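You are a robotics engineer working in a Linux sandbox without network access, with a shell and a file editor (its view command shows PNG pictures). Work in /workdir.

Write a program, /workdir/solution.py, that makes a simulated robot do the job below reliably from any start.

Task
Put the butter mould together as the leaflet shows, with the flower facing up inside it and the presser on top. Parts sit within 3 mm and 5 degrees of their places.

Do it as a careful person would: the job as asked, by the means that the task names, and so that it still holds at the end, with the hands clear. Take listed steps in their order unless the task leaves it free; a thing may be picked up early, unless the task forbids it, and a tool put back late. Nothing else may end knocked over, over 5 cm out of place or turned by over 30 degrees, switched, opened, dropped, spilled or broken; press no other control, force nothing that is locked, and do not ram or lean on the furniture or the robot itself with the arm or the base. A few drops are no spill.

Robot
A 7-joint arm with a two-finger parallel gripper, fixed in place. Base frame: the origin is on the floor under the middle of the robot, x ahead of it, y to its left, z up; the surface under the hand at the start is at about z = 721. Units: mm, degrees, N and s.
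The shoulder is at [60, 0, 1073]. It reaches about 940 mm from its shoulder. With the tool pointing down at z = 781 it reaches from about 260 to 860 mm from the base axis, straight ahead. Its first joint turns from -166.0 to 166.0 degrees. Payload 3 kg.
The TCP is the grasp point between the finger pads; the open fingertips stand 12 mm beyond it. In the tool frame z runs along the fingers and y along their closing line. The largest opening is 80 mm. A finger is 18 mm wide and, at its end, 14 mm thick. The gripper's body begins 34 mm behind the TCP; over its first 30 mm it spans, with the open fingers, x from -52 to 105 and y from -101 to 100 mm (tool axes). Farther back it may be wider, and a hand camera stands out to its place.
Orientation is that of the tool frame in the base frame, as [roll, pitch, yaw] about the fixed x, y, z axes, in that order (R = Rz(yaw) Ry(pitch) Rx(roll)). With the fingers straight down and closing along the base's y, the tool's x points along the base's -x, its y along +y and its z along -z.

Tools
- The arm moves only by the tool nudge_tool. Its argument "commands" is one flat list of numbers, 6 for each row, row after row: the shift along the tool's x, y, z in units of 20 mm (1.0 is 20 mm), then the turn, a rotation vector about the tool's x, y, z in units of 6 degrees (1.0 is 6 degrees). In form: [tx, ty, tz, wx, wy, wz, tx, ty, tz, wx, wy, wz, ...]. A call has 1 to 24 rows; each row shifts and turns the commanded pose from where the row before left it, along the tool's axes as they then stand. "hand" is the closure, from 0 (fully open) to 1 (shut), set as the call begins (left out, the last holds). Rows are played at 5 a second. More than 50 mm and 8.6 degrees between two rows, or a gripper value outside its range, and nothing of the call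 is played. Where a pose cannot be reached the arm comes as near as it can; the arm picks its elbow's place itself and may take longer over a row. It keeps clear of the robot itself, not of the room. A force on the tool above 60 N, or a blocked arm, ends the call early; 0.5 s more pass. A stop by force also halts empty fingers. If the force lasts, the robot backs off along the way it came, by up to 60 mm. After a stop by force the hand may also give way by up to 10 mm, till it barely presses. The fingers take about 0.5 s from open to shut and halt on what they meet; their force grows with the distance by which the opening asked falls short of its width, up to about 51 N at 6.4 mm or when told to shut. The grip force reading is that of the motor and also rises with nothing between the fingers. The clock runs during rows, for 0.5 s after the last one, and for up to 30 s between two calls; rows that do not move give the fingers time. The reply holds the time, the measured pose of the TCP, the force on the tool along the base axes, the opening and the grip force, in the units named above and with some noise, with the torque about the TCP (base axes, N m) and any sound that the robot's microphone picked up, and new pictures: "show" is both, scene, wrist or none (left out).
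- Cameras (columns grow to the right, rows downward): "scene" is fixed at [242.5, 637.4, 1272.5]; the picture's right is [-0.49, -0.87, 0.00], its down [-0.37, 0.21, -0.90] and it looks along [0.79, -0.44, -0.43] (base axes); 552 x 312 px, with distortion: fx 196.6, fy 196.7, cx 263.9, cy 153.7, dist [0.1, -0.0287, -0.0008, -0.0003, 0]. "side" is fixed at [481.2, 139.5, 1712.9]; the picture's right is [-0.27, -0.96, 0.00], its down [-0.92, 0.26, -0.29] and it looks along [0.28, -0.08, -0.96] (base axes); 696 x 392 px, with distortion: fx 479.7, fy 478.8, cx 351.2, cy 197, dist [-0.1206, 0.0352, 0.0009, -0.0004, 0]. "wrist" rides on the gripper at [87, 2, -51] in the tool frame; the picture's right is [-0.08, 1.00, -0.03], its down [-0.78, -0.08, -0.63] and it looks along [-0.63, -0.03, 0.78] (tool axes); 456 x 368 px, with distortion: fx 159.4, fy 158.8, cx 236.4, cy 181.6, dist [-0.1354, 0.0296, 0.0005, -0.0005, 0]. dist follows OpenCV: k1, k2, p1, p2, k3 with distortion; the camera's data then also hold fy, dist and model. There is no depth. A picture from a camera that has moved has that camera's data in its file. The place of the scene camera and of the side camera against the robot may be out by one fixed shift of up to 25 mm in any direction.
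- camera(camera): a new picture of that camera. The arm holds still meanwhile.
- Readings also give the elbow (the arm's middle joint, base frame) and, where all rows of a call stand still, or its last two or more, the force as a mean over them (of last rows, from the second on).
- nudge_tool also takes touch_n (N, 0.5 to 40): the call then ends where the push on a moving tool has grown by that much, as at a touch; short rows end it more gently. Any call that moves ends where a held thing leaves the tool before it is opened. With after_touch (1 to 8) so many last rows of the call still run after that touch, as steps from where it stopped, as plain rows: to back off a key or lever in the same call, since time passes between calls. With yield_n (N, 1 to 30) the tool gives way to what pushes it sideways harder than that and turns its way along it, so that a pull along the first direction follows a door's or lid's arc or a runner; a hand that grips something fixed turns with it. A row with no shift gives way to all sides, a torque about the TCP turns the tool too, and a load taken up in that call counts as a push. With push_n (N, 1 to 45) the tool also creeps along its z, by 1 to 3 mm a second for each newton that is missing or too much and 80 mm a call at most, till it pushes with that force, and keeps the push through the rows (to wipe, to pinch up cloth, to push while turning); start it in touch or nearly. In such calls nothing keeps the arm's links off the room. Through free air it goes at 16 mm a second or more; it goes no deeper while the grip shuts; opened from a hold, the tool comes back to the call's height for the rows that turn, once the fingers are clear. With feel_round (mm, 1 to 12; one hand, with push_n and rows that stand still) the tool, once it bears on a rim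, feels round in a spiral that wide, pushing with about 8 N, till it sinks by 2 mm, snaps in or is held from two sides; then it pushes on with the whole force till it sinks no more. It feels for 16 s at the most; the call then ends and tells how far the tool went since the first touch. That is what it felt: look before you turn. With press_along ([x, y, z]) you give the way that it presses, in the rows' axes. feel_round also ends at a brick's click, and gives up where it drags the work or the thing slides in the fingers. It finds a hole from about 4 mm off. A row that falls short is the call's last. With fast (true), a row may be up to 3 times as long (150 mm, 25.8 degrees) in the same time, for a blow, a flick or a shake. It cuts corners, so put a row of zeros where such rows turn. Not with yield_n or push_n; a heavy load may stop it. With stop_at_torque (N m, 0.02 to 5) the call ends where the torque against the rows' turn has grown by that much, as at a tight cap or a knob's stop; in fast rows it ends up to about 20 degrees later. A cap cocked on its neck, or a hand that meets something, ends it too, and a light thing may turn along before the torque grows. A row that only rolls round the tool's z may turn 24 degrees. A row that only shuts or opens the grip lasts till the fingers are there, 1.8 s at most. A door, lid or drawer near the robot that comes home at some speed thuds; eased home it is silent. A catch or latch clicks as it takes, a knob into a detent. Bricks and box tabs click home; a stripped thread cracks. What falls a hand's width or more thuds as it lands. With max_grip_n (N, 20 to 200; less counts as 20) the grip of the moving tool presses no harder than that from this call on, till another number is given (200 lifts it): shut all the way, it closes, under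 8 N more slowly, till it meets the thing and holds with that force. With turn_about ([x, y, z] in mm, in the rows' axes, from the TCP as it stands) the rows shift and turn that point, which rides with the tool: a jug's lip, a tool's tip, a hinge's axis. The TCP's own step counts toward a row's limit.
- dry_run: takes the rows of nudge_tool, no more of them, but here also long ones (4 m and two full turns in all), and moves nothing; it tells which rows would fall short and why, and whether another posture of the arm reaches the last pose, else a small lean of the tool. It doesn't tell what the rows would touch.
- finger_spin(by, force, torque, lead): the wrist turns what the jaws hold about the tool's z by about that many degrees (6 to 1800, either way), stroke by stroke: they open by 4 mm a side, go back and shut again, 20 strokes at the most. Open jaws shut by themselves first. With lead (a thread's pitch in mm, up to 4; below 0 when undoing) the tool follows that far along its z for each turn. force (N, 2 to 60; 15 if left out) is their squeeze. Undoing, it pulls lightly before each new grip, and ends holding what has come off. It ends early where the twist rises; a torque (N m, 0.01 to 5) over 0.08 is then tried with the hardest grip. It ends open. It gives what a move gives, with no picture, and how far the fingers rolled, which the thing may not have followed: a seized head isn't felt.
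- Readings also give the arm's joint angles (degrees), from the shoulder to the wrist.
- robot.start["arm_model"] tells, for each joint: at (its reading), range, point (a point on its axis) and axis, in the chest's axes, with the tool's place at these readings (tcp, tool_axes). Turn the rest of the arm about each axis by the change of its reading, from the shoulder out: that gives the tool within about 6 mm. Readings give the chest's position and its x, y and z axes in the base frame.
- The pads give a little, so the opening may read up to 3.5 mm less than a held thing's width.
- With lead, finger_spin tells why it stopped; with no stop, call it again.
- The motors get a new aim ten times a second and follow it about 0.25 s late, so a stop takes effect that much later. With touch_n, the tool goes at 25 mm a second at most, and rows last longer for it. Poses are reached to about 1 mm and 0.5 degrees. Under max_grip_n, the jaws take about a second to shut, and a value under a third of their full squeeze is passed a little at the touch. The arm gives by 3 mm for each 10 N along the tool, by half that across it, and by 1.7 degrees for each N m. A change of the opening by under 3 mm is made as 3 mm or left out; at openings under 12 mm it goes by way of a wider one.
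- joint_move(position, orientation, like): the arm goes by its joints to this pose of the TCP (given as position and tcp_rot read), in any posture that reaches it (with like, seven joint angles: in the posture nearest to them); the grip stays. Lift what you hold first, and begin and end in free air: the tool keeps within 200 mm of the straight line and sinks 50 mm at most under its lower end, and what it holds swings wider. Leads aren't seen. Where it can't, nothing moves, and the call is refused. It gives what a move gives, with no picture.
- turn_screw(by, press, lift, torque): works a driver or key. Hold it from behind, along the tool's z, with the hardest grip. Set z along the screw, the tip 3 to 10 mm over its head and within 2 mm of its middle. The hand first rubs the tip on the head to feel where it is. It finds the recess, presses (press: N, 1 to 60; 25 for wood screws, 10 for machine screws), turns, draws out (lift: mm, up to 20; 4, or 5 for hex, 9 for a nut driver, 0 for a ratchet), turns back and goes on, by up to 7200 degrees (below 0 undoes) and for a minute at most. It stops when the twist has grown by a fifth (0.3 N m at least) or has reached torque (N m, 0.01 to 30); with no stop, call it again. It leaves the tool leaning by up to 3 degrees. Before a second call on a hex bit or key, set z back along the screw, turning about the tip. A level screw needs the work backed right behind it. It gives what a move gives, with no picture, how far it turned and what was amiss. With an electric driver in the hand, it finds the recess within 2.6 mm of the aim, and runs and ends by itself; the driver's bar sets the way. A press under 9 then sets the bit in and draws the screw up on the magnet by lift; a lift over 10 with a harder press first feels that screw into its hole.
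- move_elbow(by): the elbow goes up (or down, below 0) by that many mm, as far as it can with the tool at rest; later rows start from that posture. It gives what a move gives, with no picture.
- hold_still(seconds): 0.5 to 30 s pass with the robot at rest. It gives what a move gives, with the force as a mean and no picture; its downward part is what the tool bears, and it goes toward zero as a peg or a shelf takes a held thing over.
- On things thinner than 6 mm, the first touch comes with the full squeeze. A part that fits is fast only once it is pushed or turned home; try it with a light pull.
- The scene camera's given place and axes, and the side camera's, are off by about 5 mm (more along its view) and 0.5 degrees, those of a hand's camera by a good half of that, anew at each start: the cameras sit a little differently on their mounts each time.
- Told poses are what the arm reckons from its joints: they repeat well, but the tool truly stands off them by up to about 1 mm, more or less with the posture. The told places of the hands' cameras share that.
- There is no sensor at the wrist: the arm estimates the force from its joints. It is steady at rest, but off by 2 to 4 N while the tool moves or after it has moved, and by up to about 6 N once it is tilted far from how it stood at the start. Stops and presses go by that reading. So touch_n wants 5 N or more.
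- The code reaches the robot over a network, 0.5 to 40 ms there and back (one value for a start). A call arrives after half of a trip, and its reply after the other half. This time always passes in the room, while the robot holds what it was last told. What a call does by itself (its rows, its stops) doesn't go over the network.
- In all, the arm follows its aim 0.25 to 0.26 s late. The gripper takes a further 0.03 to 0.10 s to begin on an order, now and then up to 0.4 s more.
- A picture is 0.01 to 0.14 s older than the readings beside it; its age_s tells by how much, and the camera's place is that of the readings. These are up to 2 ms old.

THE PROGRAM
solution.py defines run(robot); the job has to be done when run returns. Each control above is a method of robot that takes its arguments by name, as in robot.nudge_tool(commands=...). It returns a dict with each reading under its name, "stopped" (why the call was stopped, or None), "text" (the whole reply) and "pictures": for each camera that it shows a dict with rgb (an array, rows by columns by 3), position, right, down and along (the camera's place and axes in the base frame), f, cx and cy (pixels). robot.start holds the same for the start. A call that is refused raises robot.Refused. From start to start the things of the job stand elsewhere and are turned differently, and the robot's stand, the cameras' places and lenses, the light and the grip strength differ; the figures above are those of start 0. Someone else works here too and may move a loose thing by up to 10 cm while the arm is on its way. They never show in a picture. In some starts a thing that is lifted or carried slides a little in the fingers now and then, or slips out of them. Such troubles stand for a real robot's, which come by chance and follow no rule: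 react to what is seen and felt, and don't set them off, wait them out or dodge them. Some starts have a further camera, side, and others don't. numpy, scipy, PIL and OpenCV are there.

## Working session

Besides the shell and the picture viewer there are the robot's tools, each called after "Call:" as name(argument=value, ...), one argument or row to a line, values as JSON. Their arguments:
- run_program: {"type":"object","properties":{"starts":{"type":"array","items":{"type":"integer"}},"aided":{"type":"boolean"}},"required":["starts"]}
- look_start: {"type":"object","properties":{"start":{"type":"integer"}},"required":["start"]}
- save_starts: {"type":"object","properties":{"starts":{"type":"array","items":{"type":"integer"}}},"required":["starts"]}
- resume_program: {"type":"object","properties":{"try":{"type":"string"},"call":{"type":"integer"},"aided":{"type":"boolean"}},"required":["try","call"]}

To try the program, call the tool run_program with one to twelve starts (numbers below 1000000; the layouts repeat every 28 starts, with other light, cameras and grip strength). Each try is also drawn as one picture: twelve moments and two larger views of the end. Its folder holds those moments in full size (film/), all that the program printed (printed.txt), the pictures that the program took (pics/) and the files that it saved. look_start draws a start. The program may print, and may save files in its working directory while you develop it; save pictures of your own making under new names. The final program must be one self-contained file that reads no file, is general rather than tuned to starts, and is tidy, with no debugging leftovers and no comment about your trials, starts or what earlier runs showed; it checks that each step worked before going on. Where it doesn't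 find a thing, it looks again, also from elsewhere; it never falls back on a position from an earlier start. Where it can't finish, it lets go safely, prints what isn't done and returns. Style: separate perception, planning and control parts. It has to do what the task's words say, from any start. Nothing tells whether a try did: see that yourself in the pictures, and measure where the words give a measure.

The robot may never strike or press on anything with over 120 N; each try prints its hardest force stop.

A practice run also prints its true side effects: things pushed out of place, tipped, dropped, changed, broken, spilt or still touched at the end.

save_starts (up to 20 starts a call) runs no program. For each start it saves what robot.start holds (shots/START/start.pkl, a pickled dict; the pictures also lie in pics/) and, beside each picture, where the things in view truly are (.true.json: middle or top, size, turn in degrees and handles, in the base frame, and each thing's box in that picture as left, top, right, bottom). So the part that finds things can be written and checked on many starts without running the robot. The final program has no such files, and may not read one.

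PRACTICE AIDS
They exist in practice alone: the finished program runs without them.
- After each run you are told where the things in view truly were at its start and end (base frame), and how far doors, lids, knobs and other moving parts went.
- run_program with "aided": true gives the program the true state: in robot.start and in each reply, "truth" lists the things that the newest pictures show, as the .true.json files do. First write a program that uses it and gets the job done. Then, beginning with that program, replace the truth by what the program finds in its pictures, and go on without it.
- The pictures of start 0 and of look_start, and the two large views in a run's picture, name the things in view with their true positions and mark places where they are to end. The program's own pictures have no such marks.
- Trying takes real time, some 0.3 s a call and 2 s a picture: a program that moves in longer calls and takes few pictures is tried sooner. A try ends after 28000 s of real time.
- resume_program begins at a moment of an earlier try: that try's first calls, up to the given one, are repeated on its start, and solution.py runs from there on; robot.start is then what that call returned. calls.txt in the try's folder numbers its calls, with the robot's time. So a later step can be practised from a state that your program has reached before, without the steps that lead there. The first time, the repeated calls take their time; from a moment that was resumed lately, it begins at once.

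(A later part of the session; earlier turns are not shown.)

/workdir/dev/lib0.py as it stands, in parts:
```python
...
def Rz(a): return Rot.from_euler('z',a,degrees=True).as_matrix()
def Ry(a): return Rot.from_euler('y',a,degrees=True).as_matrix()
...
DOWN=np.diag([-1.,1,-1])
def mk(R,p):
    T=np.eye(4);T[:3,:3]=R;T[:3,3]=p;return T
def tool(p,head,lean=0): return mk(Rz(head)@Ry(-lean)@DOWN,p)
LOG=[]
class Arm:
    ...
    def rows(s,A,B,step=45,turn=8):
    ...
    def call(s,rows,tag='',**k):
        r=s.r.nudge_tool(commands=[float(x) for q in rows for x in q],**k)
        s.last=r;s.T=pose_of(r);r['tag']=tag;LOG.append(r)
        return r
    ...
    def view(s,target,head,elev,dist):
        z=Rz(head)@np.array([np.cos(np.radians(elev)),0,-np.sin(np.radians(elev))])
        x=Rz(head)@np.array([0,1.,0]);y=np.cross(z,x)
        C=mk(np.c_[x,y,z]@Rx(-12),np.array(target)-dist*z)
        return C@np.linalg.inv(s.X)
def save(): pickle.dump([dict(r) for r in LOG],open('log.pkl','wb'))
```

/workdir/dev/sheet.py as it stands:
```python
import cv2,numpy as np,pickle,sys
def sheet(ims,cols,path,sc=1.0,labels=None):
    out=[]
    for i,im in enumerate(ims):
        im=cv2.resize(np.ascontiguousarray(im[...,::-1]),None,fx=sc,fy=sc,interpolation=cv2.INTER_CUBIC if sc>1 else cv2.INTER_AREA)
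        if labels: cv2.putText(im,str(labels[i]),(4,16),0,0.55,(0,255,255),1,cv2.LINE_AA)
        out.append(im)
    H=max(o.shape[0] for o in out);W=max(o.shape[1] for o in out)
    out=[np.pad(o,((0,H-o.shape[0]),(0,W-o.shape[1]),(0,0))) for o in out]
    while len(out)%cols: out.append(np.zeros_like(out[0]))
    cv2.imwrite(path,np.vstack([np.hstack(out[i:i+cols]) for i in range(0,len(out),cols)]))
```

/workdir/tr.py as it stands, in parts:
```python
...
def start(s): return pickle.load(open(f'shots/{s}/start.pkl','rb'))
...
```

```bash
cd /workdir; grep ' t ' runs/004_start23/printed.txt | cut -c1-200 | awk 'NR>10' | sed 's/  */ /g' | head -64;  python3 -c "
import sys;sys.path.insert(0,'dev')
from sheet import *
L=pickle.load(open('runs/004_start23/log.pkl','rb'))
L=[(i,r) for i,r in enumerate(L) if 'wrist' in r['pictures']]
sheet([r['pictures']['wrist']['rgb'] for i,r in L],10,'v/a.png',0.44,[f'{i} {r.get(\"tag\")}' for i,r in L])
"
```

```text
above t 27.1 err [-0.4 -0.2 -1.1] [ 0.1 -0.3 -0.3] F [1.5, -1.5, -1.4] gap 32.2 None [46.2, 52.4, 5.9, 64.7, -5.6, 63.1, 53.0]
above t 28.1 err [-0.6 0.6 0.9] [0.2 0. 0.3] F [0.9, -0.2, -0.5] gap 32.2 None [46.5, 59.0, 5.4, 63.7, -5.7, 57.6, 53.6]
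at t 29.4 err [ 0.1 0.3 -0.4] [-0.2 0.3 -0.2] F [0.2, -0.5, 0.0] gap 32.2 None [46.3, 63.0, 5.5, 62.1, -5.6, 55.2, 52.8]
lift t 32.0 err [-0.8 -0.6 -0.4] [ 0.2 -0. -0.2] F [0.5, -1.1, -1.5] gap 12.0 None [46.4, 59.4, 5.4, 64.0, -5.7, 56.9, 53.1]
lift t 33.2 err [ 0.4 -0.4 0. ] [-0.2 -0. 0.3] F [0.8, 0.6, -2.2] gap 12.0 None [46.1, 51.5, 5.8, 64.6, -4.9, 64.0, 53.2]
carry t 35.4 err [-0.5 0. -0.3] [-0.1 -0.1 0.2] F [0.8, -1.0, -1.6] gap 12.0 None [29.5, 0.1, 3.2, 144.2, 0.0, 35.6, 32.9]
lay t 37.5 err [ 1.2 1.1 11.2] [-0.8 -1.09 -0.96] F [-9.1, -1.8, 30.1] gap 12.0 None [6.3, 23.5, 27.3, 141.2, 73.6, 11.5, -42.4]
up t 41.6 err [ 2.5 1.3 -10.5] [0.9 1.3 0.39] F [0.8, -0.9, -0.4] gap 80.0 None [34.1, 2.4, -1.5, 142.6, 0.0, 36.5, 33.1]
side t 43.1 err [-0.93 0.23 -0.35] [ 0.2 0.09 -0.08] F [0.0, 0.1, -1.0] gap 80.0 None [29.8, 20.9, -1.7, 118.0, 5.8, 59.7, 20.2]
side t 46.4 err [ 0.57 0.28 -0.19] [-0.03 0.07 -0.27] F [0.0, 1.4, -0.6] gap 80.0 None [35.7, 22.1, 6.9, 129.3, -29.2, 42.1, -27.7]
side t 48.4 err [-0.53 0.25 -0.1 ] [ 0.17 -0.36 0.08] F [0.7, -0.4, -0.4] gap 80.0 None [-3.5, 13.5, 36.9, 150.7, 18.4, 6.9, -78.9]
side t 50.5 err [-0.26 -0.52 0.51] [ 0.14 0.03 -0.05] F [0.2, -1.3, 1.1] gap 80.0 None [45.8, 10.1, -11.3, 152.7, 1.2, 2.3, -14.0]
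side t 52.6 err [ 0.86 0.53 -0.12] [0.06 0.06 0.31] F [0.5, -0.2, -0.5] gap 80.0 None [97.9, 19.5, -58.0, 151.8, -1.1, 6.2, 42.0]
side t 54.7 err [-0.92 -0.44 -0.29] [ 0.34 -0.21 -0.42] F [0.1, -0.3, -2.1] gap 80.0 None [100.6, 26.7, -60.8, 141.0, 16.0, 30.3, 69.5]
side t 56.8 err [-0.07 0.45 0.2 ] [0.04 0.56 0.29] F [0.9, -1.0, -1.9] gap 80.0 None [98.9, 33.9, -62.6, 134.5, 30.4, 46.1, 100.5]
side t 58.7 err [0.33 0.22 0.31] [-0.16 -0.52 -0.14] F [0.4, 0.2, 0.2] gap 80.0 None [70.4, 19.3, -45.1, 144.1, 64.2, 35.3, 55.4]
 t 61.4 err [-0.1 -0.5 -0.4] [-0.1 0.3 -0.3] F [-0.2, -1.8, -0.3] gap 80.0 None [77.6, 5.3, -52.9, 140.0, 7.3, 37.3, 18.8]
above t 63.0 err [ 0.6 -0.5 0.2] [-0. 0.5 0.3] F [1.3, -0.3, -1.0] gap 32.2 None [54.0, 38.9, -45.1, 105.0, 35.2, 51.4, 27.5]
above t 63.9 err [0.4 0. 0.4] [-0.2 -0.6 -0.2] F [1.1, -1.0, 1.1] gap 32.2 None [50.9, 46.3, -39.9, 104.6, 41.2, 44.1, 23.8]
at t 65.2 err [-0.4 -0.2 -0.1] [-0.2 -0.1 0.2] F [1.2, -0.7, 0.3] gap 32.2 None [48.4, 49.9, -36.8, 103.0, 43.3, 42.0, 23.0]
lift t 67.8 err [-0.2 -0.1 -0.3] [ 0.3 0.1 -0.3] F [-0.2, -1.6, -0.5] gap 9.0 None [50.7, 47.3, -39.9, 103.8, 41.7, 45.0, 23.6]
lift t 68.9 err [ 0.2 -1.1 -0.1] [-0. 0.2 0.2] F [0.4, -0.2, -1.2] gap 8.8 None [55.5, 38.5, -46.8, 105.1, 35.3, 52.2, 27.3]
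carry t 70.6 err [-0.4 0.7 -0.7] [-0. -0.5 -0.1] F [0.6, -0.8, -0.5] gap 8.8 None [65.1, -17.0, -57.1, 155.3, -24.7, 36.1, 29.4]
lay t 72.7 err [ 6.6 -4.6 41.2] [3.1 1.6 0.58] F [0.5, -2.2, 0.3] gap 9.2 stopped in row 8: the force on the tool passed its limit at 78 N (the readings are from after the stop); the commanded pose 
up t 76.2 err [-0.9 -0.6 -0.1] [ 0.1 -0.1 0.1] F [0.5, -0.2, -0.3] gap 79.4 None [64.4, -16.8, -56.3, 155.2, -24.0, 36.6, 29.0]
end t 78.1 err [ 0.13 1.03 -0.01] [-0.2 0.09 -0.08] F [-0.4, -0.8, -0.9] gap 79.4 None [55.3, 35.0, -42.2, 130.7, 32.3, 47.3, -16.6]
end t 81.4 err [-0.63 0.03 0.39] [-0.27 0.07 -0.46] F [0.6, 1.1, 2.0] gap 79.3 None [73.5, 24.8, -43.3, 152.9, -4.1, 14.9, -58.4]
end t 83.9 err [ 0.17 -0.08 -0.58] [ 0.29 -0.26 0.16] F [0.4, 0.1, -0.6] gap 79.4 None [-23.6, 18.2, 31.9, 164.9, 2.1, -19.0, -44.0]
end t 87.2 err [-0.38 0.93 -0.18] [ 0.33 0.32 -0.09] F [0.4, -0.1, -1.5] gap 79.4 None [12.8, 29.0, 15.9, 133.2, 119.6, -31.9, -55.1]
end t 89.7 err [ 1.23 -1.03 0.39] [-0.43 0.09 0.02] F [2.2, 0.8, -0.4] gap 79.4 None [-43.1, 44.4, 38.7, 119.1, 163.8, -32.8, -90.9]
 t 90.5 err [ -56.2 -95.6 -136.3] [-11.39 15.67 81.34] F [0.9, -1.3, -0.6] gap 79.4 None [-42.4, 43.1, 39.8, 119.9, 162.4, -32.9, -91.9]
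yoke t 91.2 err [-51.52 -84.51 -17.4 ] [-23.88 1.62 68.3 ] F [0.8, -1.5, -0.9] gap 79.4 None [-41.8, 43.0, 40.0, 119.8, 161.6, -33.2, -92.3]
yoke t 94.9 err [-0.32 0.03 0.19] [ 0.09 -0.11 0.08] F [-0.2, -1.2, -0.4] gap 79.4 None [119.5, 52.3, -61.9, 153.5, 139.4, 6.7, -58.4]
yoke t 97.0 err [-0.37 -0.55 0.33] [-0.08 -0.2 -0.05] F [1.7, -0.3, -0.5] gap 79.4 None [121.9, 61.7, -78.8, 164.6, 127.9, 51.8, -96.0]
yoke t 100.3 err [0.45 0.17 0.33] [ 0.27 -0.29 0.05] F [0.2, 2.0, -1.4] gap 79.4 None [120.2, 61.3, -72.9, 152.9, 59.4, 36.4, 48.6]
yoke t 102.4 err [ 0.11 -0.14 -0.4 ] [ 0.06 0.1 -0.26] F [0.3, -1.5, -2.6] gap 79.4 None [107.5, 61.1, -78.7, 145.0, 57.8, 59.9, 78.7]
above t 107.7 err [-0.3 0.1 -0.4] [ 0.1 -0.2 0.2] F [1.0, -0.8, -1.6] gap 32.2 None [119.3, 11.6, -98.7, 158.4, 27.4, 25.8, -82.4]
above t 108.9 err [ 0.5 -0.1 -0.5] [ 0.1 -0. -0.3] F [1.6, 0.9, -1.9] gap 32.2 None [68.1, 20.4, -42.1, 153.7, 51.9, 17.2, -101.0]
at t 110.2 err [0.1 0. 0.4] [0.1 0. 0.3] F [-1.1, -0.5, -0.5] gap 32.2 None [59.2, 26.7, -31.2, 149.9, 63.8, 15.0, -109.9]
lift t 112.8 err [-0.2 -0.3 0.6] [ 0. -0. -0.3] F [0.6, 0.9, -2.0] gap 0.0 None [65.8, 20.6, -39.7, 153.5, 52.3, 16.5, -101.4]
lift t 114.4 err [ 0.4 0.2 -0.2] [-0.2 0.2 0.2] F [1.5, 0.9, 0.3] gap 0.0 None [127.6, 12.1, -107.6, 158.3, 25.1, 27.9, -80.7]
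carry t 116.9 err [-0.8 -0.4 -0.5] [-0.6 -0.2 -0.1] F [0.1, 1.4, 0.1] gap 0.0 None [99.4, 18.6, -113.1, 152.9, 29.3, 38.4, -38.7]
lay t 119.2 err [ 0.7 -0.7 -0.4] [ 0.2 -0.04 0.31] F [1.7, 0.2, 0.9] gap 0.0 None [101.2, -37.5, -134.0, 144.7, -15.4, 23.5, -20.5]
up t 122.8 err [-0.2 0.3 0.1] [ 0.1 -0.2 -0.3] F [0.6, 0.8, -1.0] gap 80.0 None [97.0, 21.2, -109.9, 152.7, 32.4, 39.3, -40.6]
yoke t 124.9 err [-0.59 0.23 0.1 ] [0.04 0.4 0.09] F [0.0, -1.5, -1.1] gap 80.0 None [81.3, 29.2, -58.7, 146.3, 39.4, 46.1, -16.8]
yoke t 128.2 err [ 0.77 0.53 -0.41] [ 0.14 0.08 -0.17] F [0.0, 0.9, -0.4] gap 80.0 None [105.8, 20.4, -60.8, 164.1, 5.6, 15.7, -54.7]
yoke t 131.6 err [-0.13 -0.68 0.42] [-0.01 -0.16 0.15] F [1.5, -0.9, -1.1] gap 80.0 None [93.7, 8.1, -59.3, 160.5, 131.1, 7.5, -141.8]
yoke t 134.9 err [-0.08 -0.27 -0.48] [-0.27 -0.08 -0.05] F [1.3, -0.7, -1.0] gap 80.0 None [61.0, 21.7, -24.3, 143.8, 147.4, -21.3, -68.5]
yoke t 137.4 err [-0.27 0.47 0.79] [-0.03 -0.31 0.04] F [0.5, -0.2, -0.8] gap 80.0 None [-49.5, 33.9, 45.2, 138.8, 164.8, -24.0, -87.8]
 t 138.5 err [-195.1 -58.4 -115. ] [-9.03 12.96 67.04] F [-0.5, 1.5, -1.6] gap 80.0 None [-41.1, 33.1, 45.2, 129.4, 163.4, -32.8, -97.8]
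presser t 139.2 err [-336.86 -182.99 -61.81] [-9.19 19.01 43.05] F [-1.1, 0.0, -0.8] gap 80.0 None [-39.8, 33.1, 45.3, 128.3, 162.6, -32.8, -97.1]
presser t 140.1 err [-225.71 -169.79 -44.6 ] [ 0.34 38.39 34.38] F [-0.2, 0.3, -0.3] gap 80.0 None [-14.3, 29.8, 29.1, 120.1, 163.7, -32.8, -96.6]
presser t 141.1 err [-210.73 -122.83 -45.84] [ 5.78 21.48 69.64] F [0.9, 0.4, 0.2] gap 80.0 None [-4.9, 29.8, 22.2, 115.7, 163.9, -32.8, -104.0]
presser t 141.8 err [-230.43 -149.27 -46.24] [-14.71 22.94 -18.24] F [1.1, 0.1, -0.8] gap 80.0 None [-2.7, 30.4, 21.1, 114.5, 162.8, -33.0, -101.6]
plate t 142.5 err [-234.74 -309.6 1.21] [-4.46 1.74 78.27] F [0.7, -0.2, 0.2] gap 80.0 None [-1.8, 31.3, 21.4, 113.2, 161.6, -32.9, -101.7]
plate t 143.4 err [-163.25 -240.42 -8.17] [ 6.82 15.27 63.7 ] F [2.5, -1.0, -1.9] gap 80.0 None [11.5, 34.1, 12.8, 105.8, 163.1, -32.7, -110.7]
plate t 144.1 err [-177.47 -243.8 -2.72] [-7.54 11.67 20.17] F [2.3, -0.9, -0.8] gap 80.0 None [12.5, 35.0, 12.7, 104.4, 162.2, -32.7, -109.7]
plate t 144.8 err [-190.28 -221.56 -1.91] [-15.17 2.11 -24.18] F [1.5, -0.3, -0.4] gap 80.0 None [13.4, 35.5, 12.3, 103.4, 161.9, -33.1, -108.7]
ov t 145.7 err [ -93.94 -22.64 -142.27] [ 4.99 14.77 43.92] F [-0.4, -1.3, -0.4] gap 80.0 None [18.5, 32.2, 6.8, 102.1, 163.6, -32.8, -120.8]
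leaf t 146.6 err [-210.45 -121.82 -24.51] [ 2.18 19.69 27.07] F [0.1, 0.0, -2.3] gap 80.0 None [25.1, 37.0, 0.9, 92.9, 163.4, -32.7, -124.8]
leaf t 147.4 err [-180.54 -214.86 -24.21] [ 1.99 17.97 25.1 ] F [0.3, -0.6, -0.1] gap 80.0 None [26.9, 39.2, 0.6, 89.2, 161.3, -33.2, -123.8]
leaf t 148.1 err [-153.77 -315.18 -23.41] [ 1.34 16.52 23.55] F [1.6, -0.7, -0.5] gap 80.0 None [30.7, 41.1, -3.1, 85.9, 164.3, -33.2, -126.4]
leaf t 148.8 err [-222.5 -121.09 -109.61] [ 1.19 15.13 22.87] F [0.5, -0.3, -1.8] gap 80.0 None [31.4, 41.4, -3.5, 85.0, 163.2, -32.7, -125.8]
```

View /workdir/v/a.png

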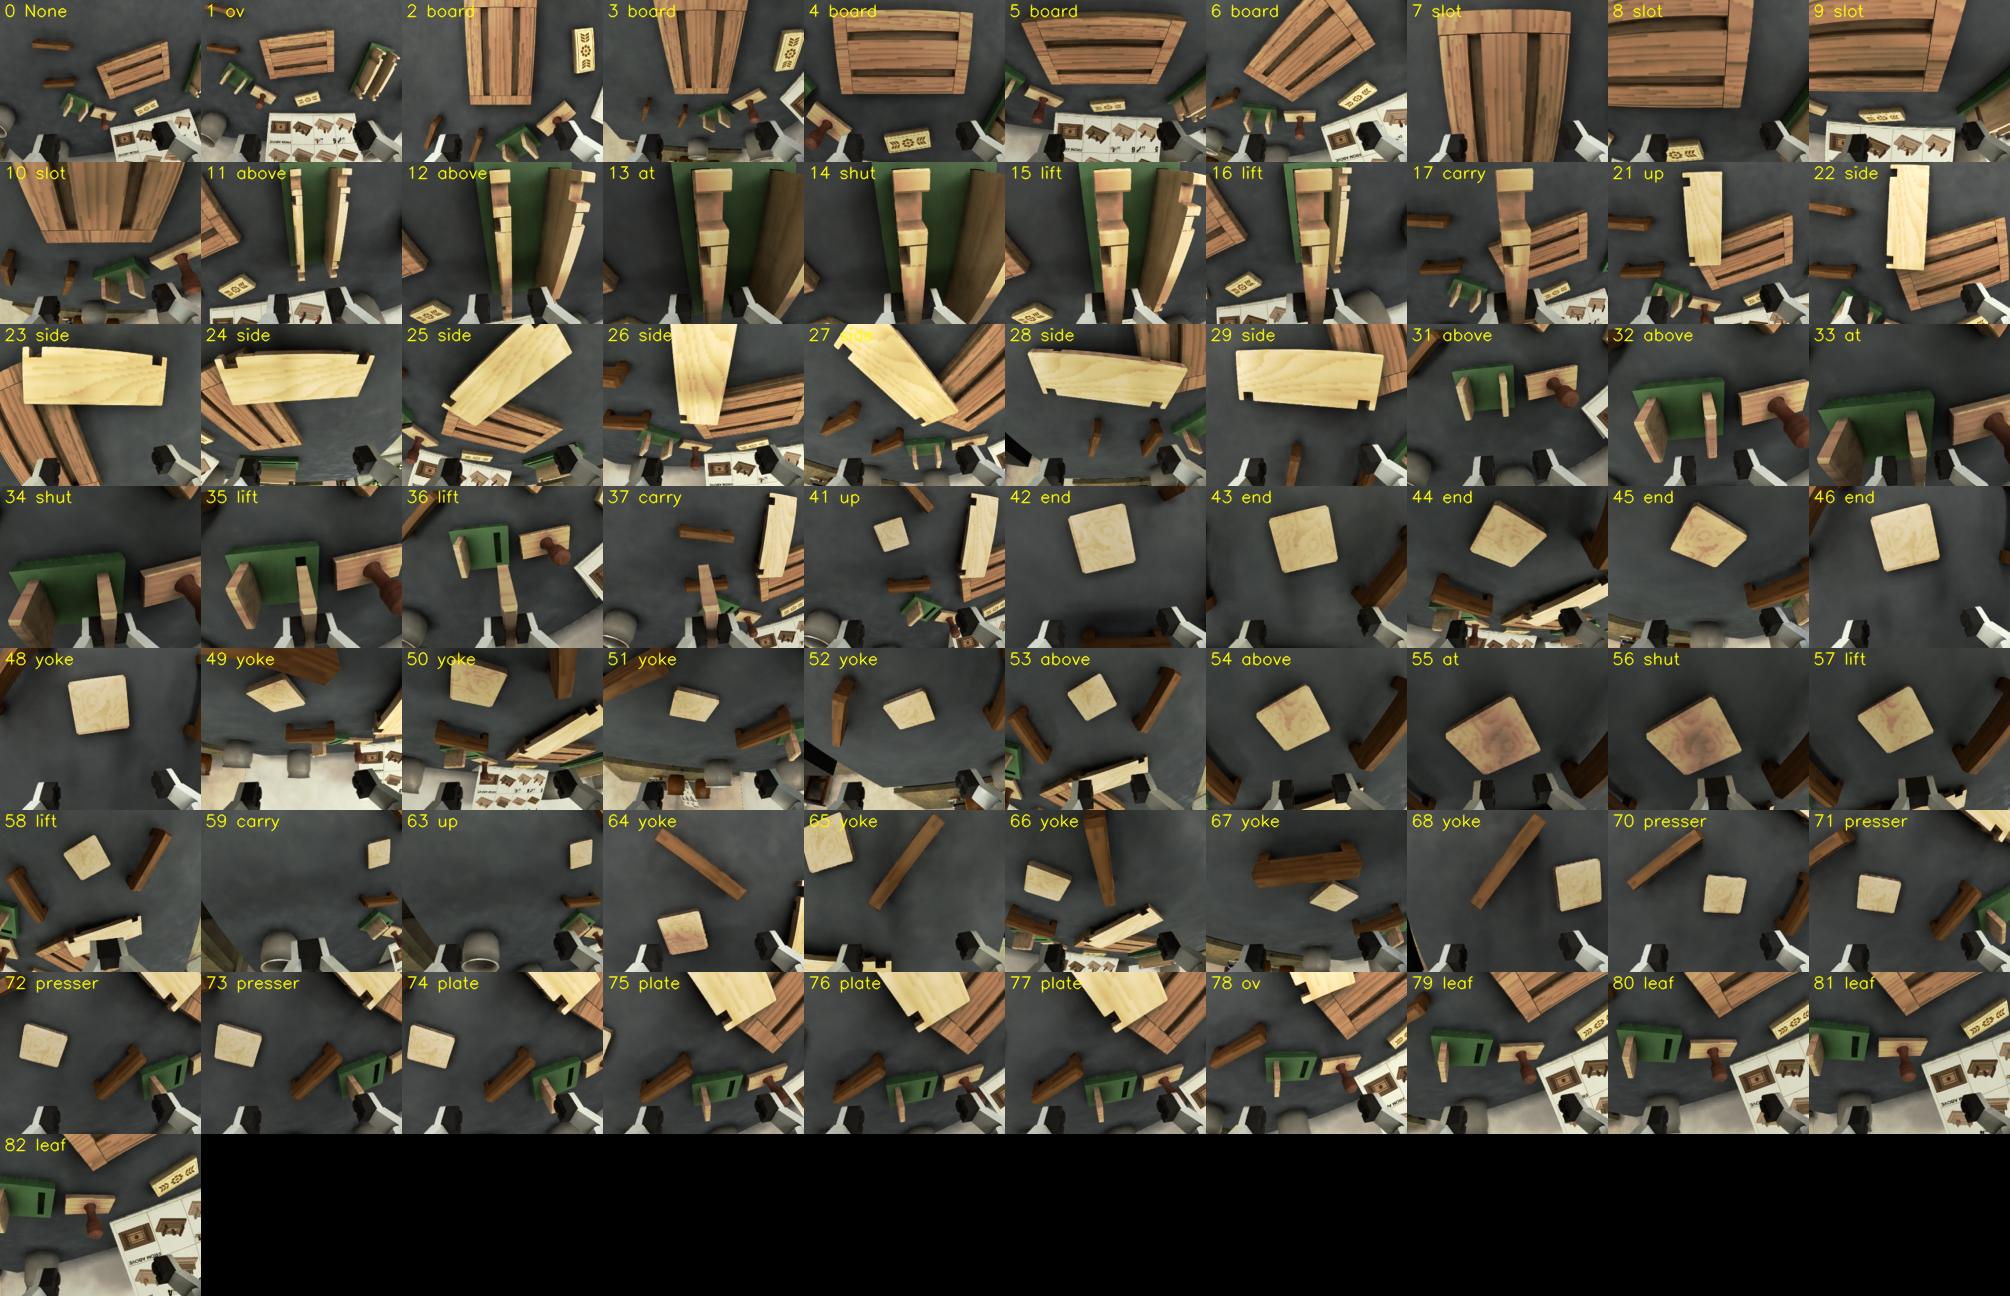

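View /workdir/runs/004_start23/film.png

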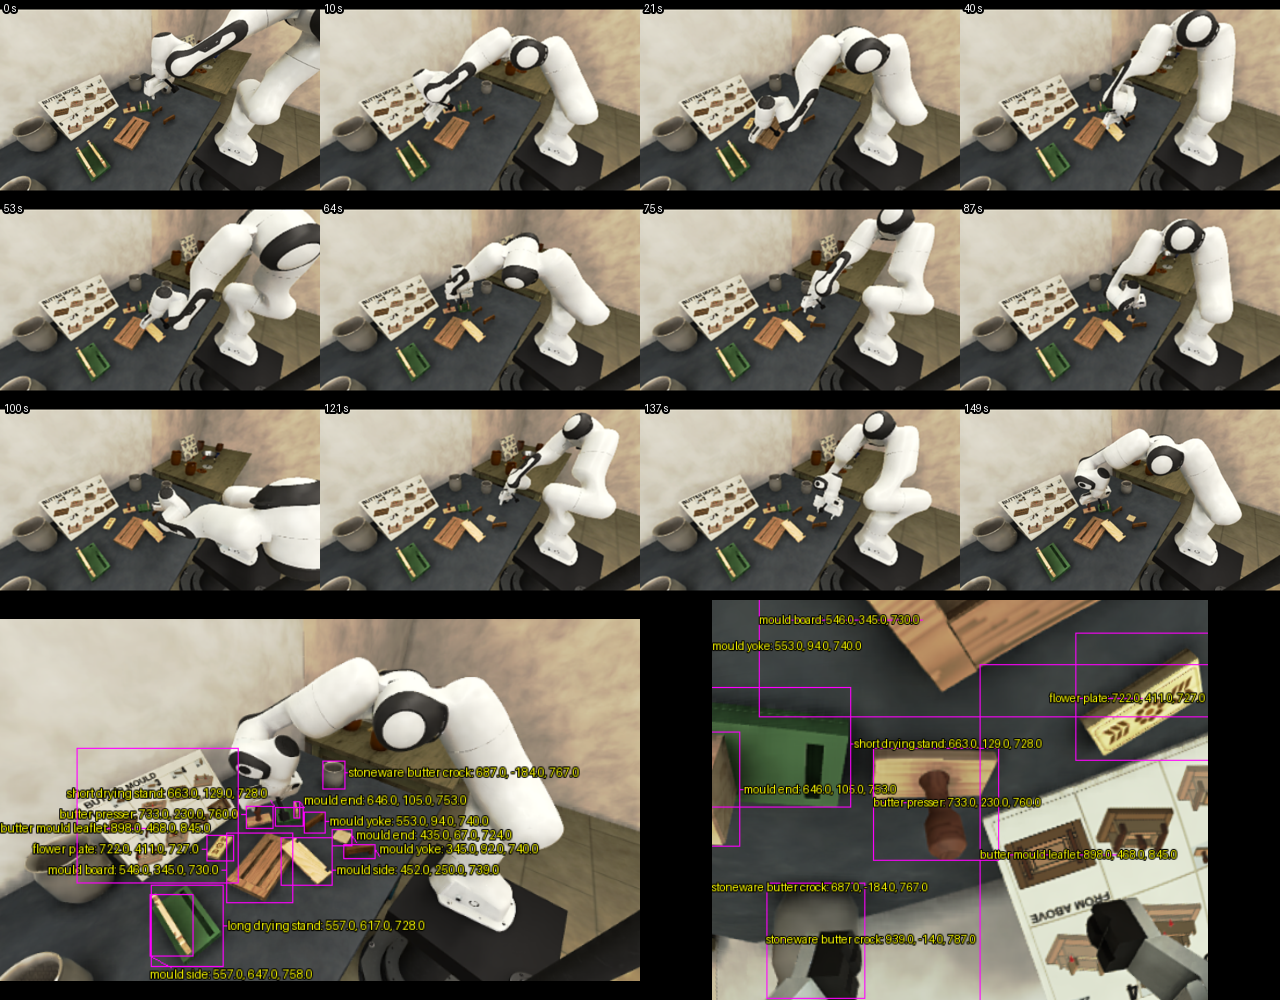

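```bash
cd /workdir; cat > dev/rect.py <<'E'
import numpy as np,cv2,pickle
from lib0 import *
from sheet import sheet
def proj(w,P):
    R=np.c_[w['right'],w['down'],w['along']]
    q=(P-w['position'])@R
    x=q[...,0]/q[...,2];y=q[...,1]/q[...,2];k1,k2,p1,p2,k3=w['dist'];r=x*x+y*y
    g=1+k1*r+k2*r*r+k3*r**3
    return np.stack([w['f']*(x*g+2*p1*x*y+p2*(r+2*x*x))+w['cx'],w['fy']*(y*g+p1*(r+2*y*y)+2*p2*x*y)+w['cy']],-1)
def rect(w,T,x0,x1,y0,y1,k=6,grid=10):
    X,Y=np.meshgrid(np.arange(x0,x1,1/k),np.arange(y1,y0,-1/k))
    P=np.stack([X,Y,0*X],-1)@T[:3,:3].T+T[:3,3]
    uv=proj(w,P).astype(np.float32)
    im=cv2.remap(w['rgb'],uv[...,0],uv[...,1],cv2.INTER_CUBIC)
    for x in range(int(np.ceil(x0/grid))*grid,int(x1),grid):
        for y in range(int(np.ceil(y0/grid))*grid,int(y1),grid):
            cv2.drawMarker(im,(int((x-x0)*k),int((y1-y)*k)),(0,255,255) if x and y else (255,0,0),cv2.MARKER_CROSS,5)
    return im
E
cd dev; python3 -c "
from rect import *
L=pickle.load(open('../runs/004_start23/log.pkl','rb'))
W=lambda i:L[i]['pictures']['wrist']
T=mk(Rz(107),[545,344,741])
sheet([rect(W(i),T,-125,125,-80,80,4) for i in [2,4,7,8]],2,'../v/a.png')
sheet([W(i)['rgb'] for i in [7,9,14,23,28,29,36,42,67]],3,'../v/b.png',1.45)
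"
```

```text
(no output)
```

View /workdir/v/a.png

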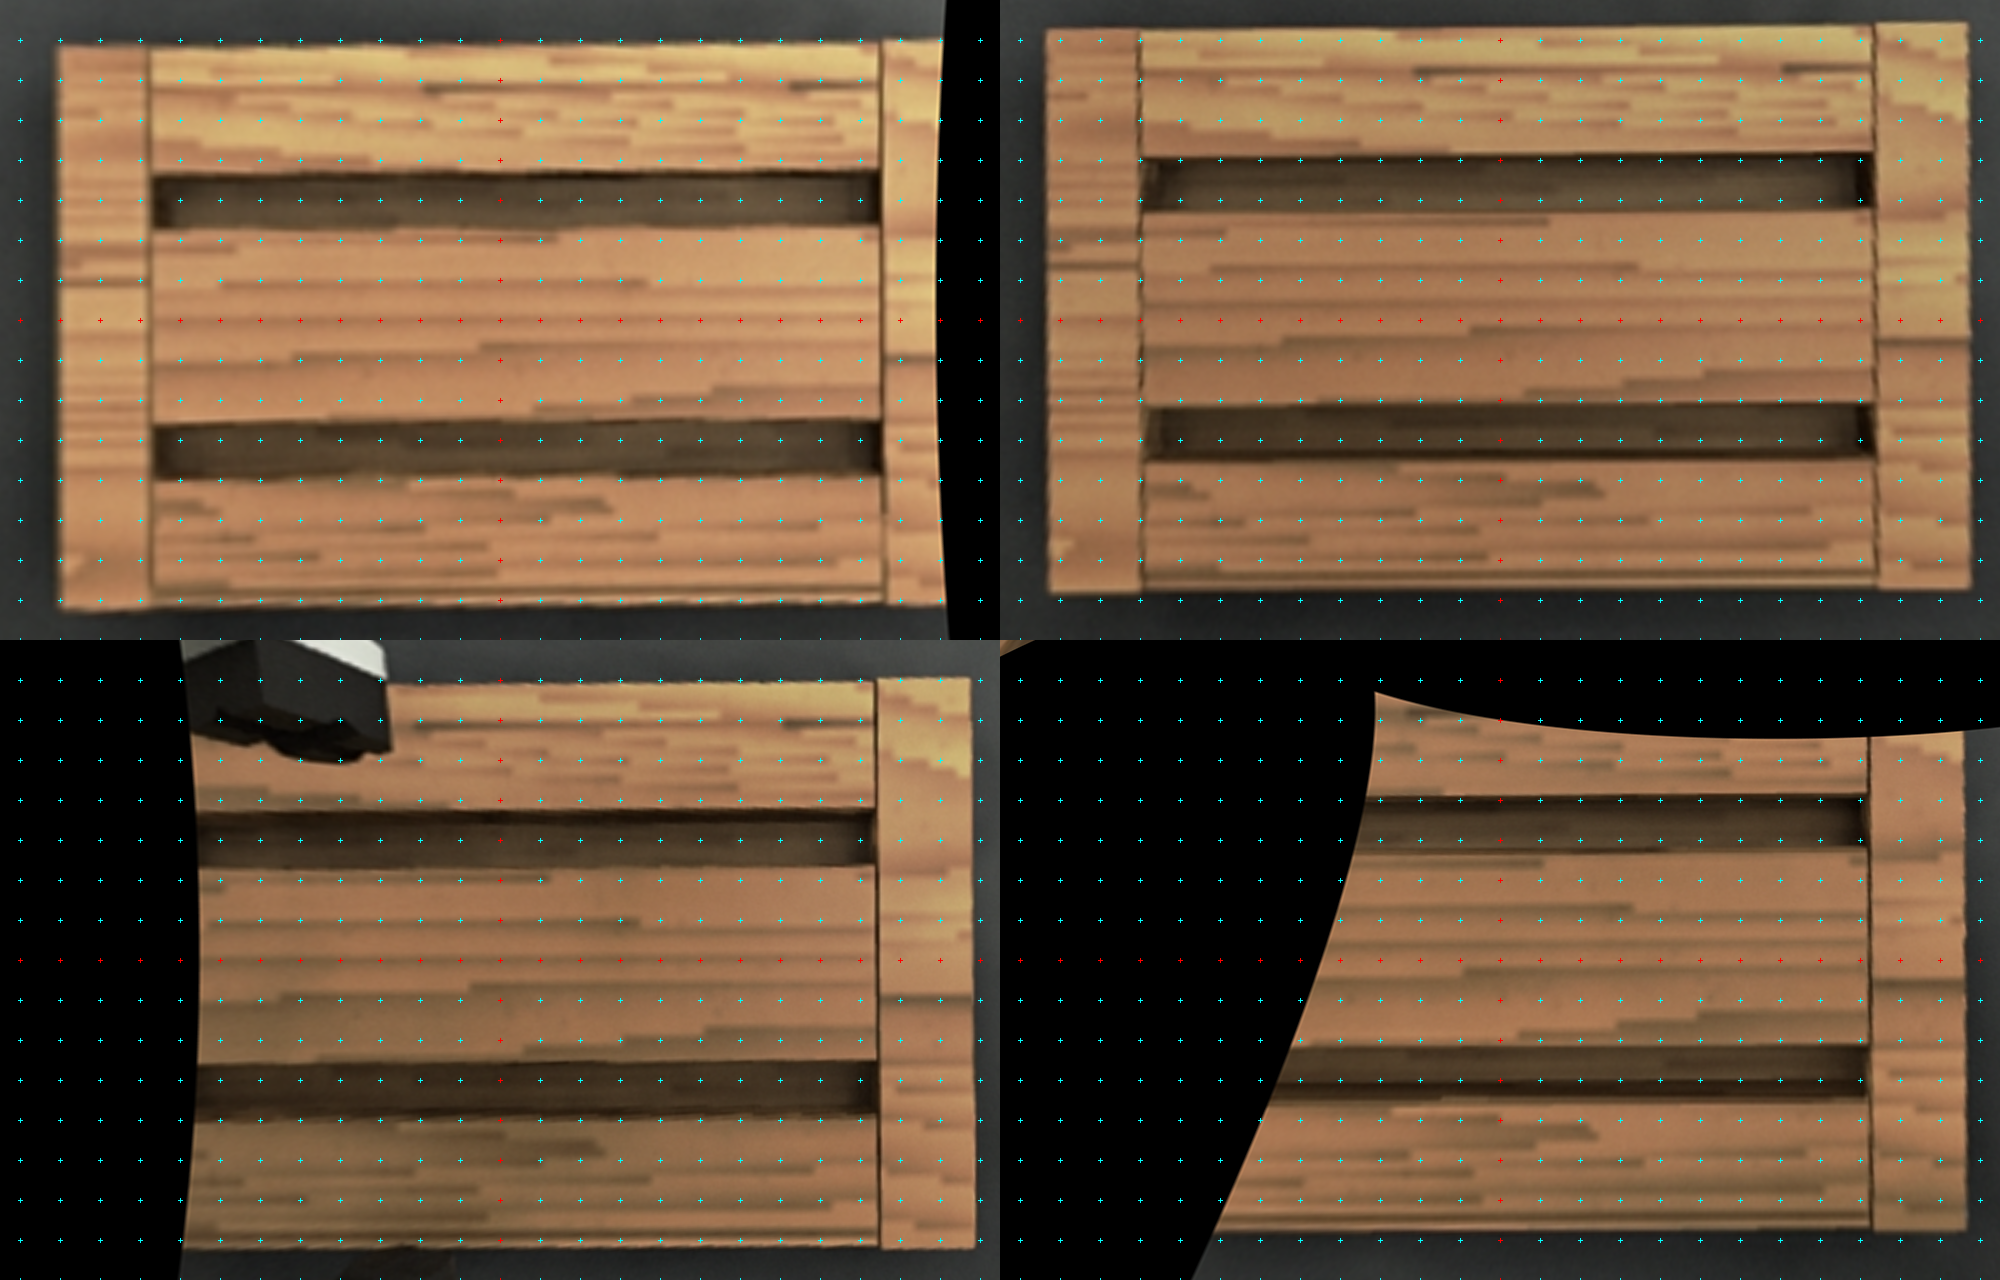

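View /workdir/v/b.png

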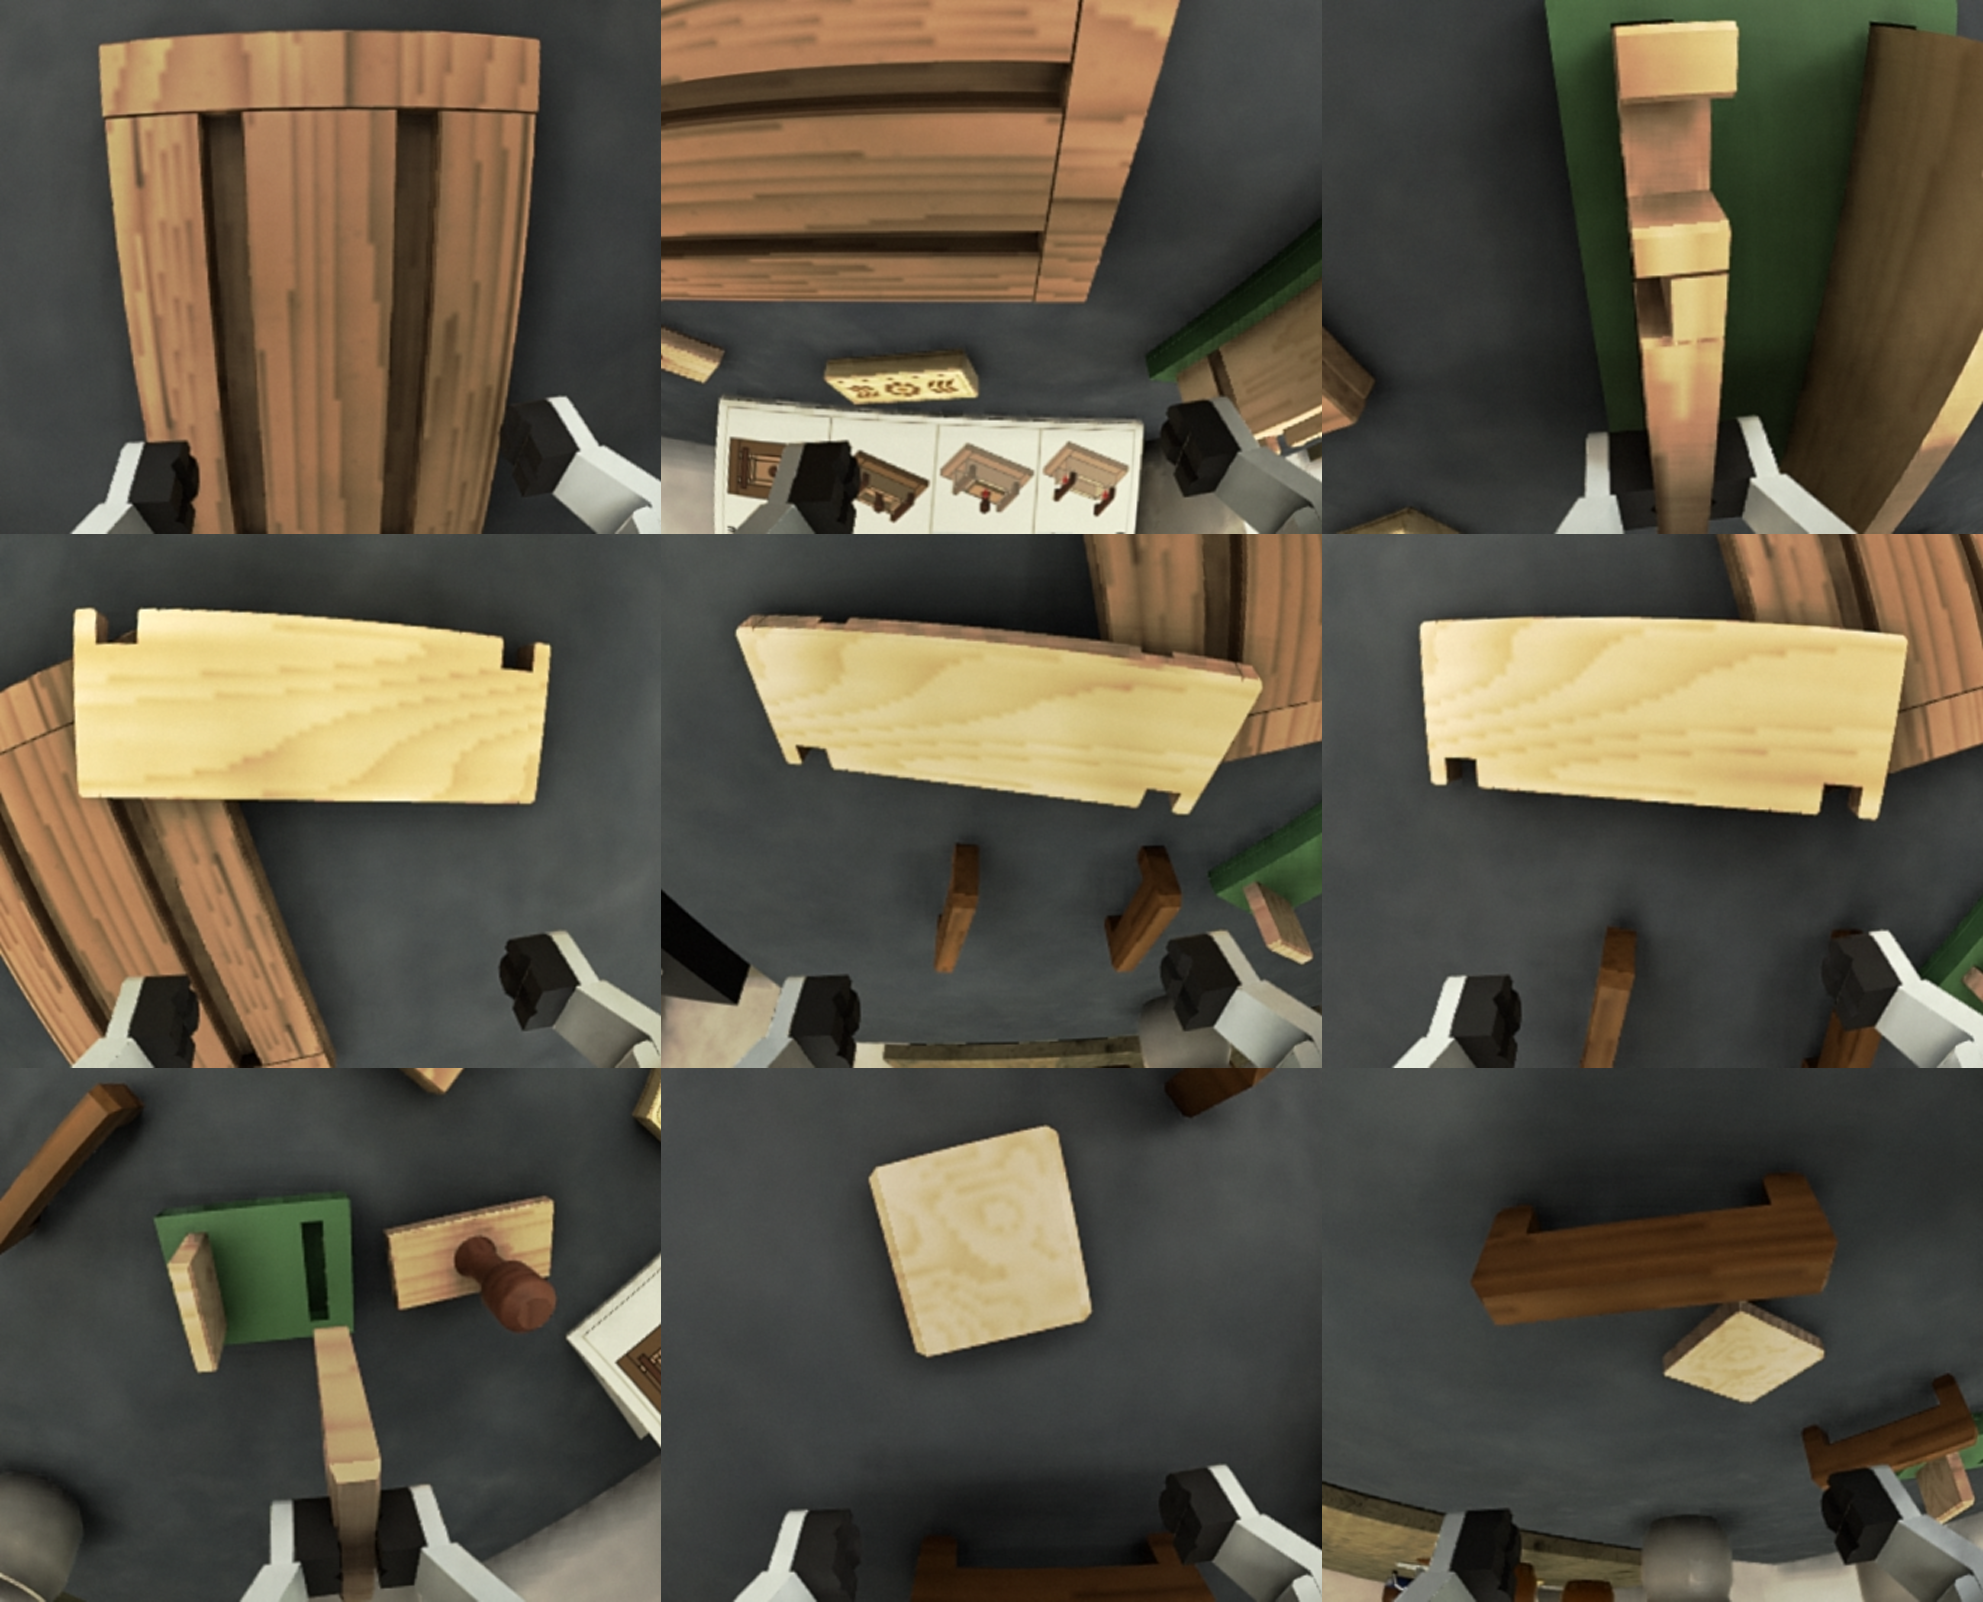

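```bash
cd /workdir; grep 'stopped in row' runs/004_start23/printed.txt | cut -c80-500; python3 -c "
import pickle
L=pickle.load(open('runs/004_start23/log.pkl','rb'))
print(L[47]['text']);print(L[14]['text'])"; cat dev/lib0.py > solution.py; cat >> solution.py <<'E'
def run(robot):
    a=Arm(robot);LOG.append(robot.start)
    tr=robot.start['truth']
    def g(n,i=0,tr=tr): return [t for t in tr if t['name']==n][i]
    def near(h,ref=10): return (h-ref+90)%180-90+ref
    C=[a.T.copy()]
    def go(B,tag='',still=0,step=45,**k):
        r=a.call(a.rows(C[0],B,step)+[[0]*6]*still,tag,**k);C[0]=B.copy();return r
    def err(B): return np.r_[a.T[:3,3]-B[:3,3],Rot.from_matrix(a.T[:3,:3]@B[:3,:3].T).as_rotvec(degrees=True)]
    try:
        b=g('mould board');z0=b['foot_top_z'][0]
        for p,h in [([600,200,z0+170],20),([700,100,z0+150],80),([520,300,z0+150],-30)]:
            B=tool(p,h);go(B);print('arrive',err(B))
            go(B,still=2);print(' still',err(B))
            for i in range(5):
                e=err(B);N=C[0].copy();N[:3,3]-=e[:3];N[:3,:3]=Rot.from_rotvec(-e[3:],degrees=True).as_matrix()@N[:3,:3]
                go(N);print('  fix',err(B),'cmd',err(N))
            for dz,st,k in [(3,1.5,{}),(3,1.5,{}),(10,2,{}),(10,2,dict(touch_n=6)),(3,1,dict(touch_n=6)),(15,5,{})]:
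                N=C[0].copy();N[2,3]-=dz;B[2,3]-=dz;r=go(N,step=st,**k);print('  down',dz,k,err(B),r['ft_force'],r['time'])
        B=tool([520,250,z0+150],10);go(B,hand=1)
        B=tool([470,230,z0+30],10);go(B,step=20);print(err(B))
        B=tool([470,230,z0+5],10);r=go(B,step=1.5,touch_n=6);print(r['text'])
        r=a.call([[0]*6]*3);print(r['text'])
        r=a.call([[0,0,-.25,0,0,0]]*2);print(r['position'],r['ft_force'])
        r=a.call([[0,0,.25,0,0,0]]*5,touch_n=6);print(r['position'],r['ft_force'],r['stopped'])
        r=a.call([[0,0,-.25,0,0,0]]*2);print(r['position'],r['ft_force'])
        a.go(tool([520,250,z0+220],10),hand=0)
        def look(tag,target,head,elev,dist,show='wrist'):
            B=a.view(target,head,elev,dist)
            return a.go(B,tag=tag,show=show,still=2)
        t=g('butter presser',0,tr);h0=near(t['yaw']+90)
        for h,e,d in [(h0,75,190),(h0,35,190),(h0+45,45,190),(h0+90,40,190),(h0-45,45,190)]: look('presser',t['centre'],h,e,d)
        t=g('flower plate',0,tr);h0=near(t['yaw']+90,30)
        for h,e,d in [(h0,65,170),(h0,45,180),(h0-45,50,170),(h0-90,60,170)]: look('plate',t['centre'],h,e,d)
        r=look('ov',[800,350,800],20,50,330)
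        t=dict(centre=[898,468,845],yaw=-81);h0=near(t['yaw']+90)
        for y,z in [(-130,-50),(-20,-50),(100,-50),(-100,40)]:
            look('leaf',np.array(t['centre'])+Rz(h0)@[-30+z*.5,y,z],h0,35,160)
        a.go(tool([520,250,z0+300],10))
        print({k:v['position'] for k,v in robot.start['pictures'].items()})
        for R in [Rz(30)@Ry(-85)@DOWN,Rz(30)@Ry(-85)@DOWN@Rz(-90),Rz(30)@Ry(-85)@DOWN@Rz(-179)]:
            a.go(mk(R,[640,330,1400]),tag='hand');LOG.append(robot.camera(camera='side'));LOG[-1].update(position=a.last['position'],tcp_rot=a.last['tcp_rot'])
    finally:
        save()
E
cat shots/23/pics/000_side.json
```

```text
pped in row 8: the force on the tool passed its limit at 78 N (the readings are from after the stop); the commanded pose is now the measured one [117.5, -27.2, -120.5, 154.5, -6.1, 14.8, 0.9]
time: 90.5
position: [443.8, 4.4, 782.7]
tcp_rot: [-178.4, -17.7, 97.7]
ft_force: [0.9, -1.3, -0.6]
wrist_torque: [0.11, 0.15, 0.1]
finger_gap: 79.4
gripper_force: 0.1
joint angles: [-42.4, 43.1, 39.8, 119.9, 162.4, -32.9, -91.9]
elbow: [289.1, -138.0, 1261.1]
out of reach, approached as far as the arm can: row 1 (row 1: joint 5, 6 at its end (1 is at the shoulder); short by 8.0 mm and 4.0 degrees)
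joints allow a turn about the tool's z of: [210.0, -120.0]
chest position: [0.0, -0.1, 1073.1]
chest axes: [[1.0, 0.0, 0.0], [0.0, 1.0, 0.0], [0.0, 0.0, 1.0]]
stops so far: 1, the hardest at 78 N
time: 30.7
position: [556.1, 587.3, 784.5]
tcp_rot: [179.8, -0.3, 179.2]
ft_force: [0.2, -0.1, 0.2]
mean force: [0.23, -0.3, 0.12]
wrist_torque: [0.02, 0.15, 0.05]
finger_gap: 12.0
gripper_force: 47.8
joint angles: [46.3, 63.0, 5.6, 62.1, -5.6, 55.3, 52.8]
elbow: [274.9, 236.0, 1143.0]
joints allow a turn about the tool's z of: [80.0, -280.0]
chest position: [0.1, 0.0, 1073.1]
chest axes: [[1.0, 0.0, 0.0], [0.0, 1.0, 0.0], [0.0, 0.0, 1.0]]
{"position": [364.0, 488.5, 1729.7], "right": [-0.4516, -0.8922, 0.0], "down": [-0.8727, 0.4417, -0.2082], "along": [0.1857, -0.094, -0.9781], "f": 432.4, "cx": 346.9, "cy": 189.0, "fy": 433.5, "dist": [-0.0953, 0.0136, -0.0005, -0.001, 0], "model": "radial", "age_s": 0.068}
```

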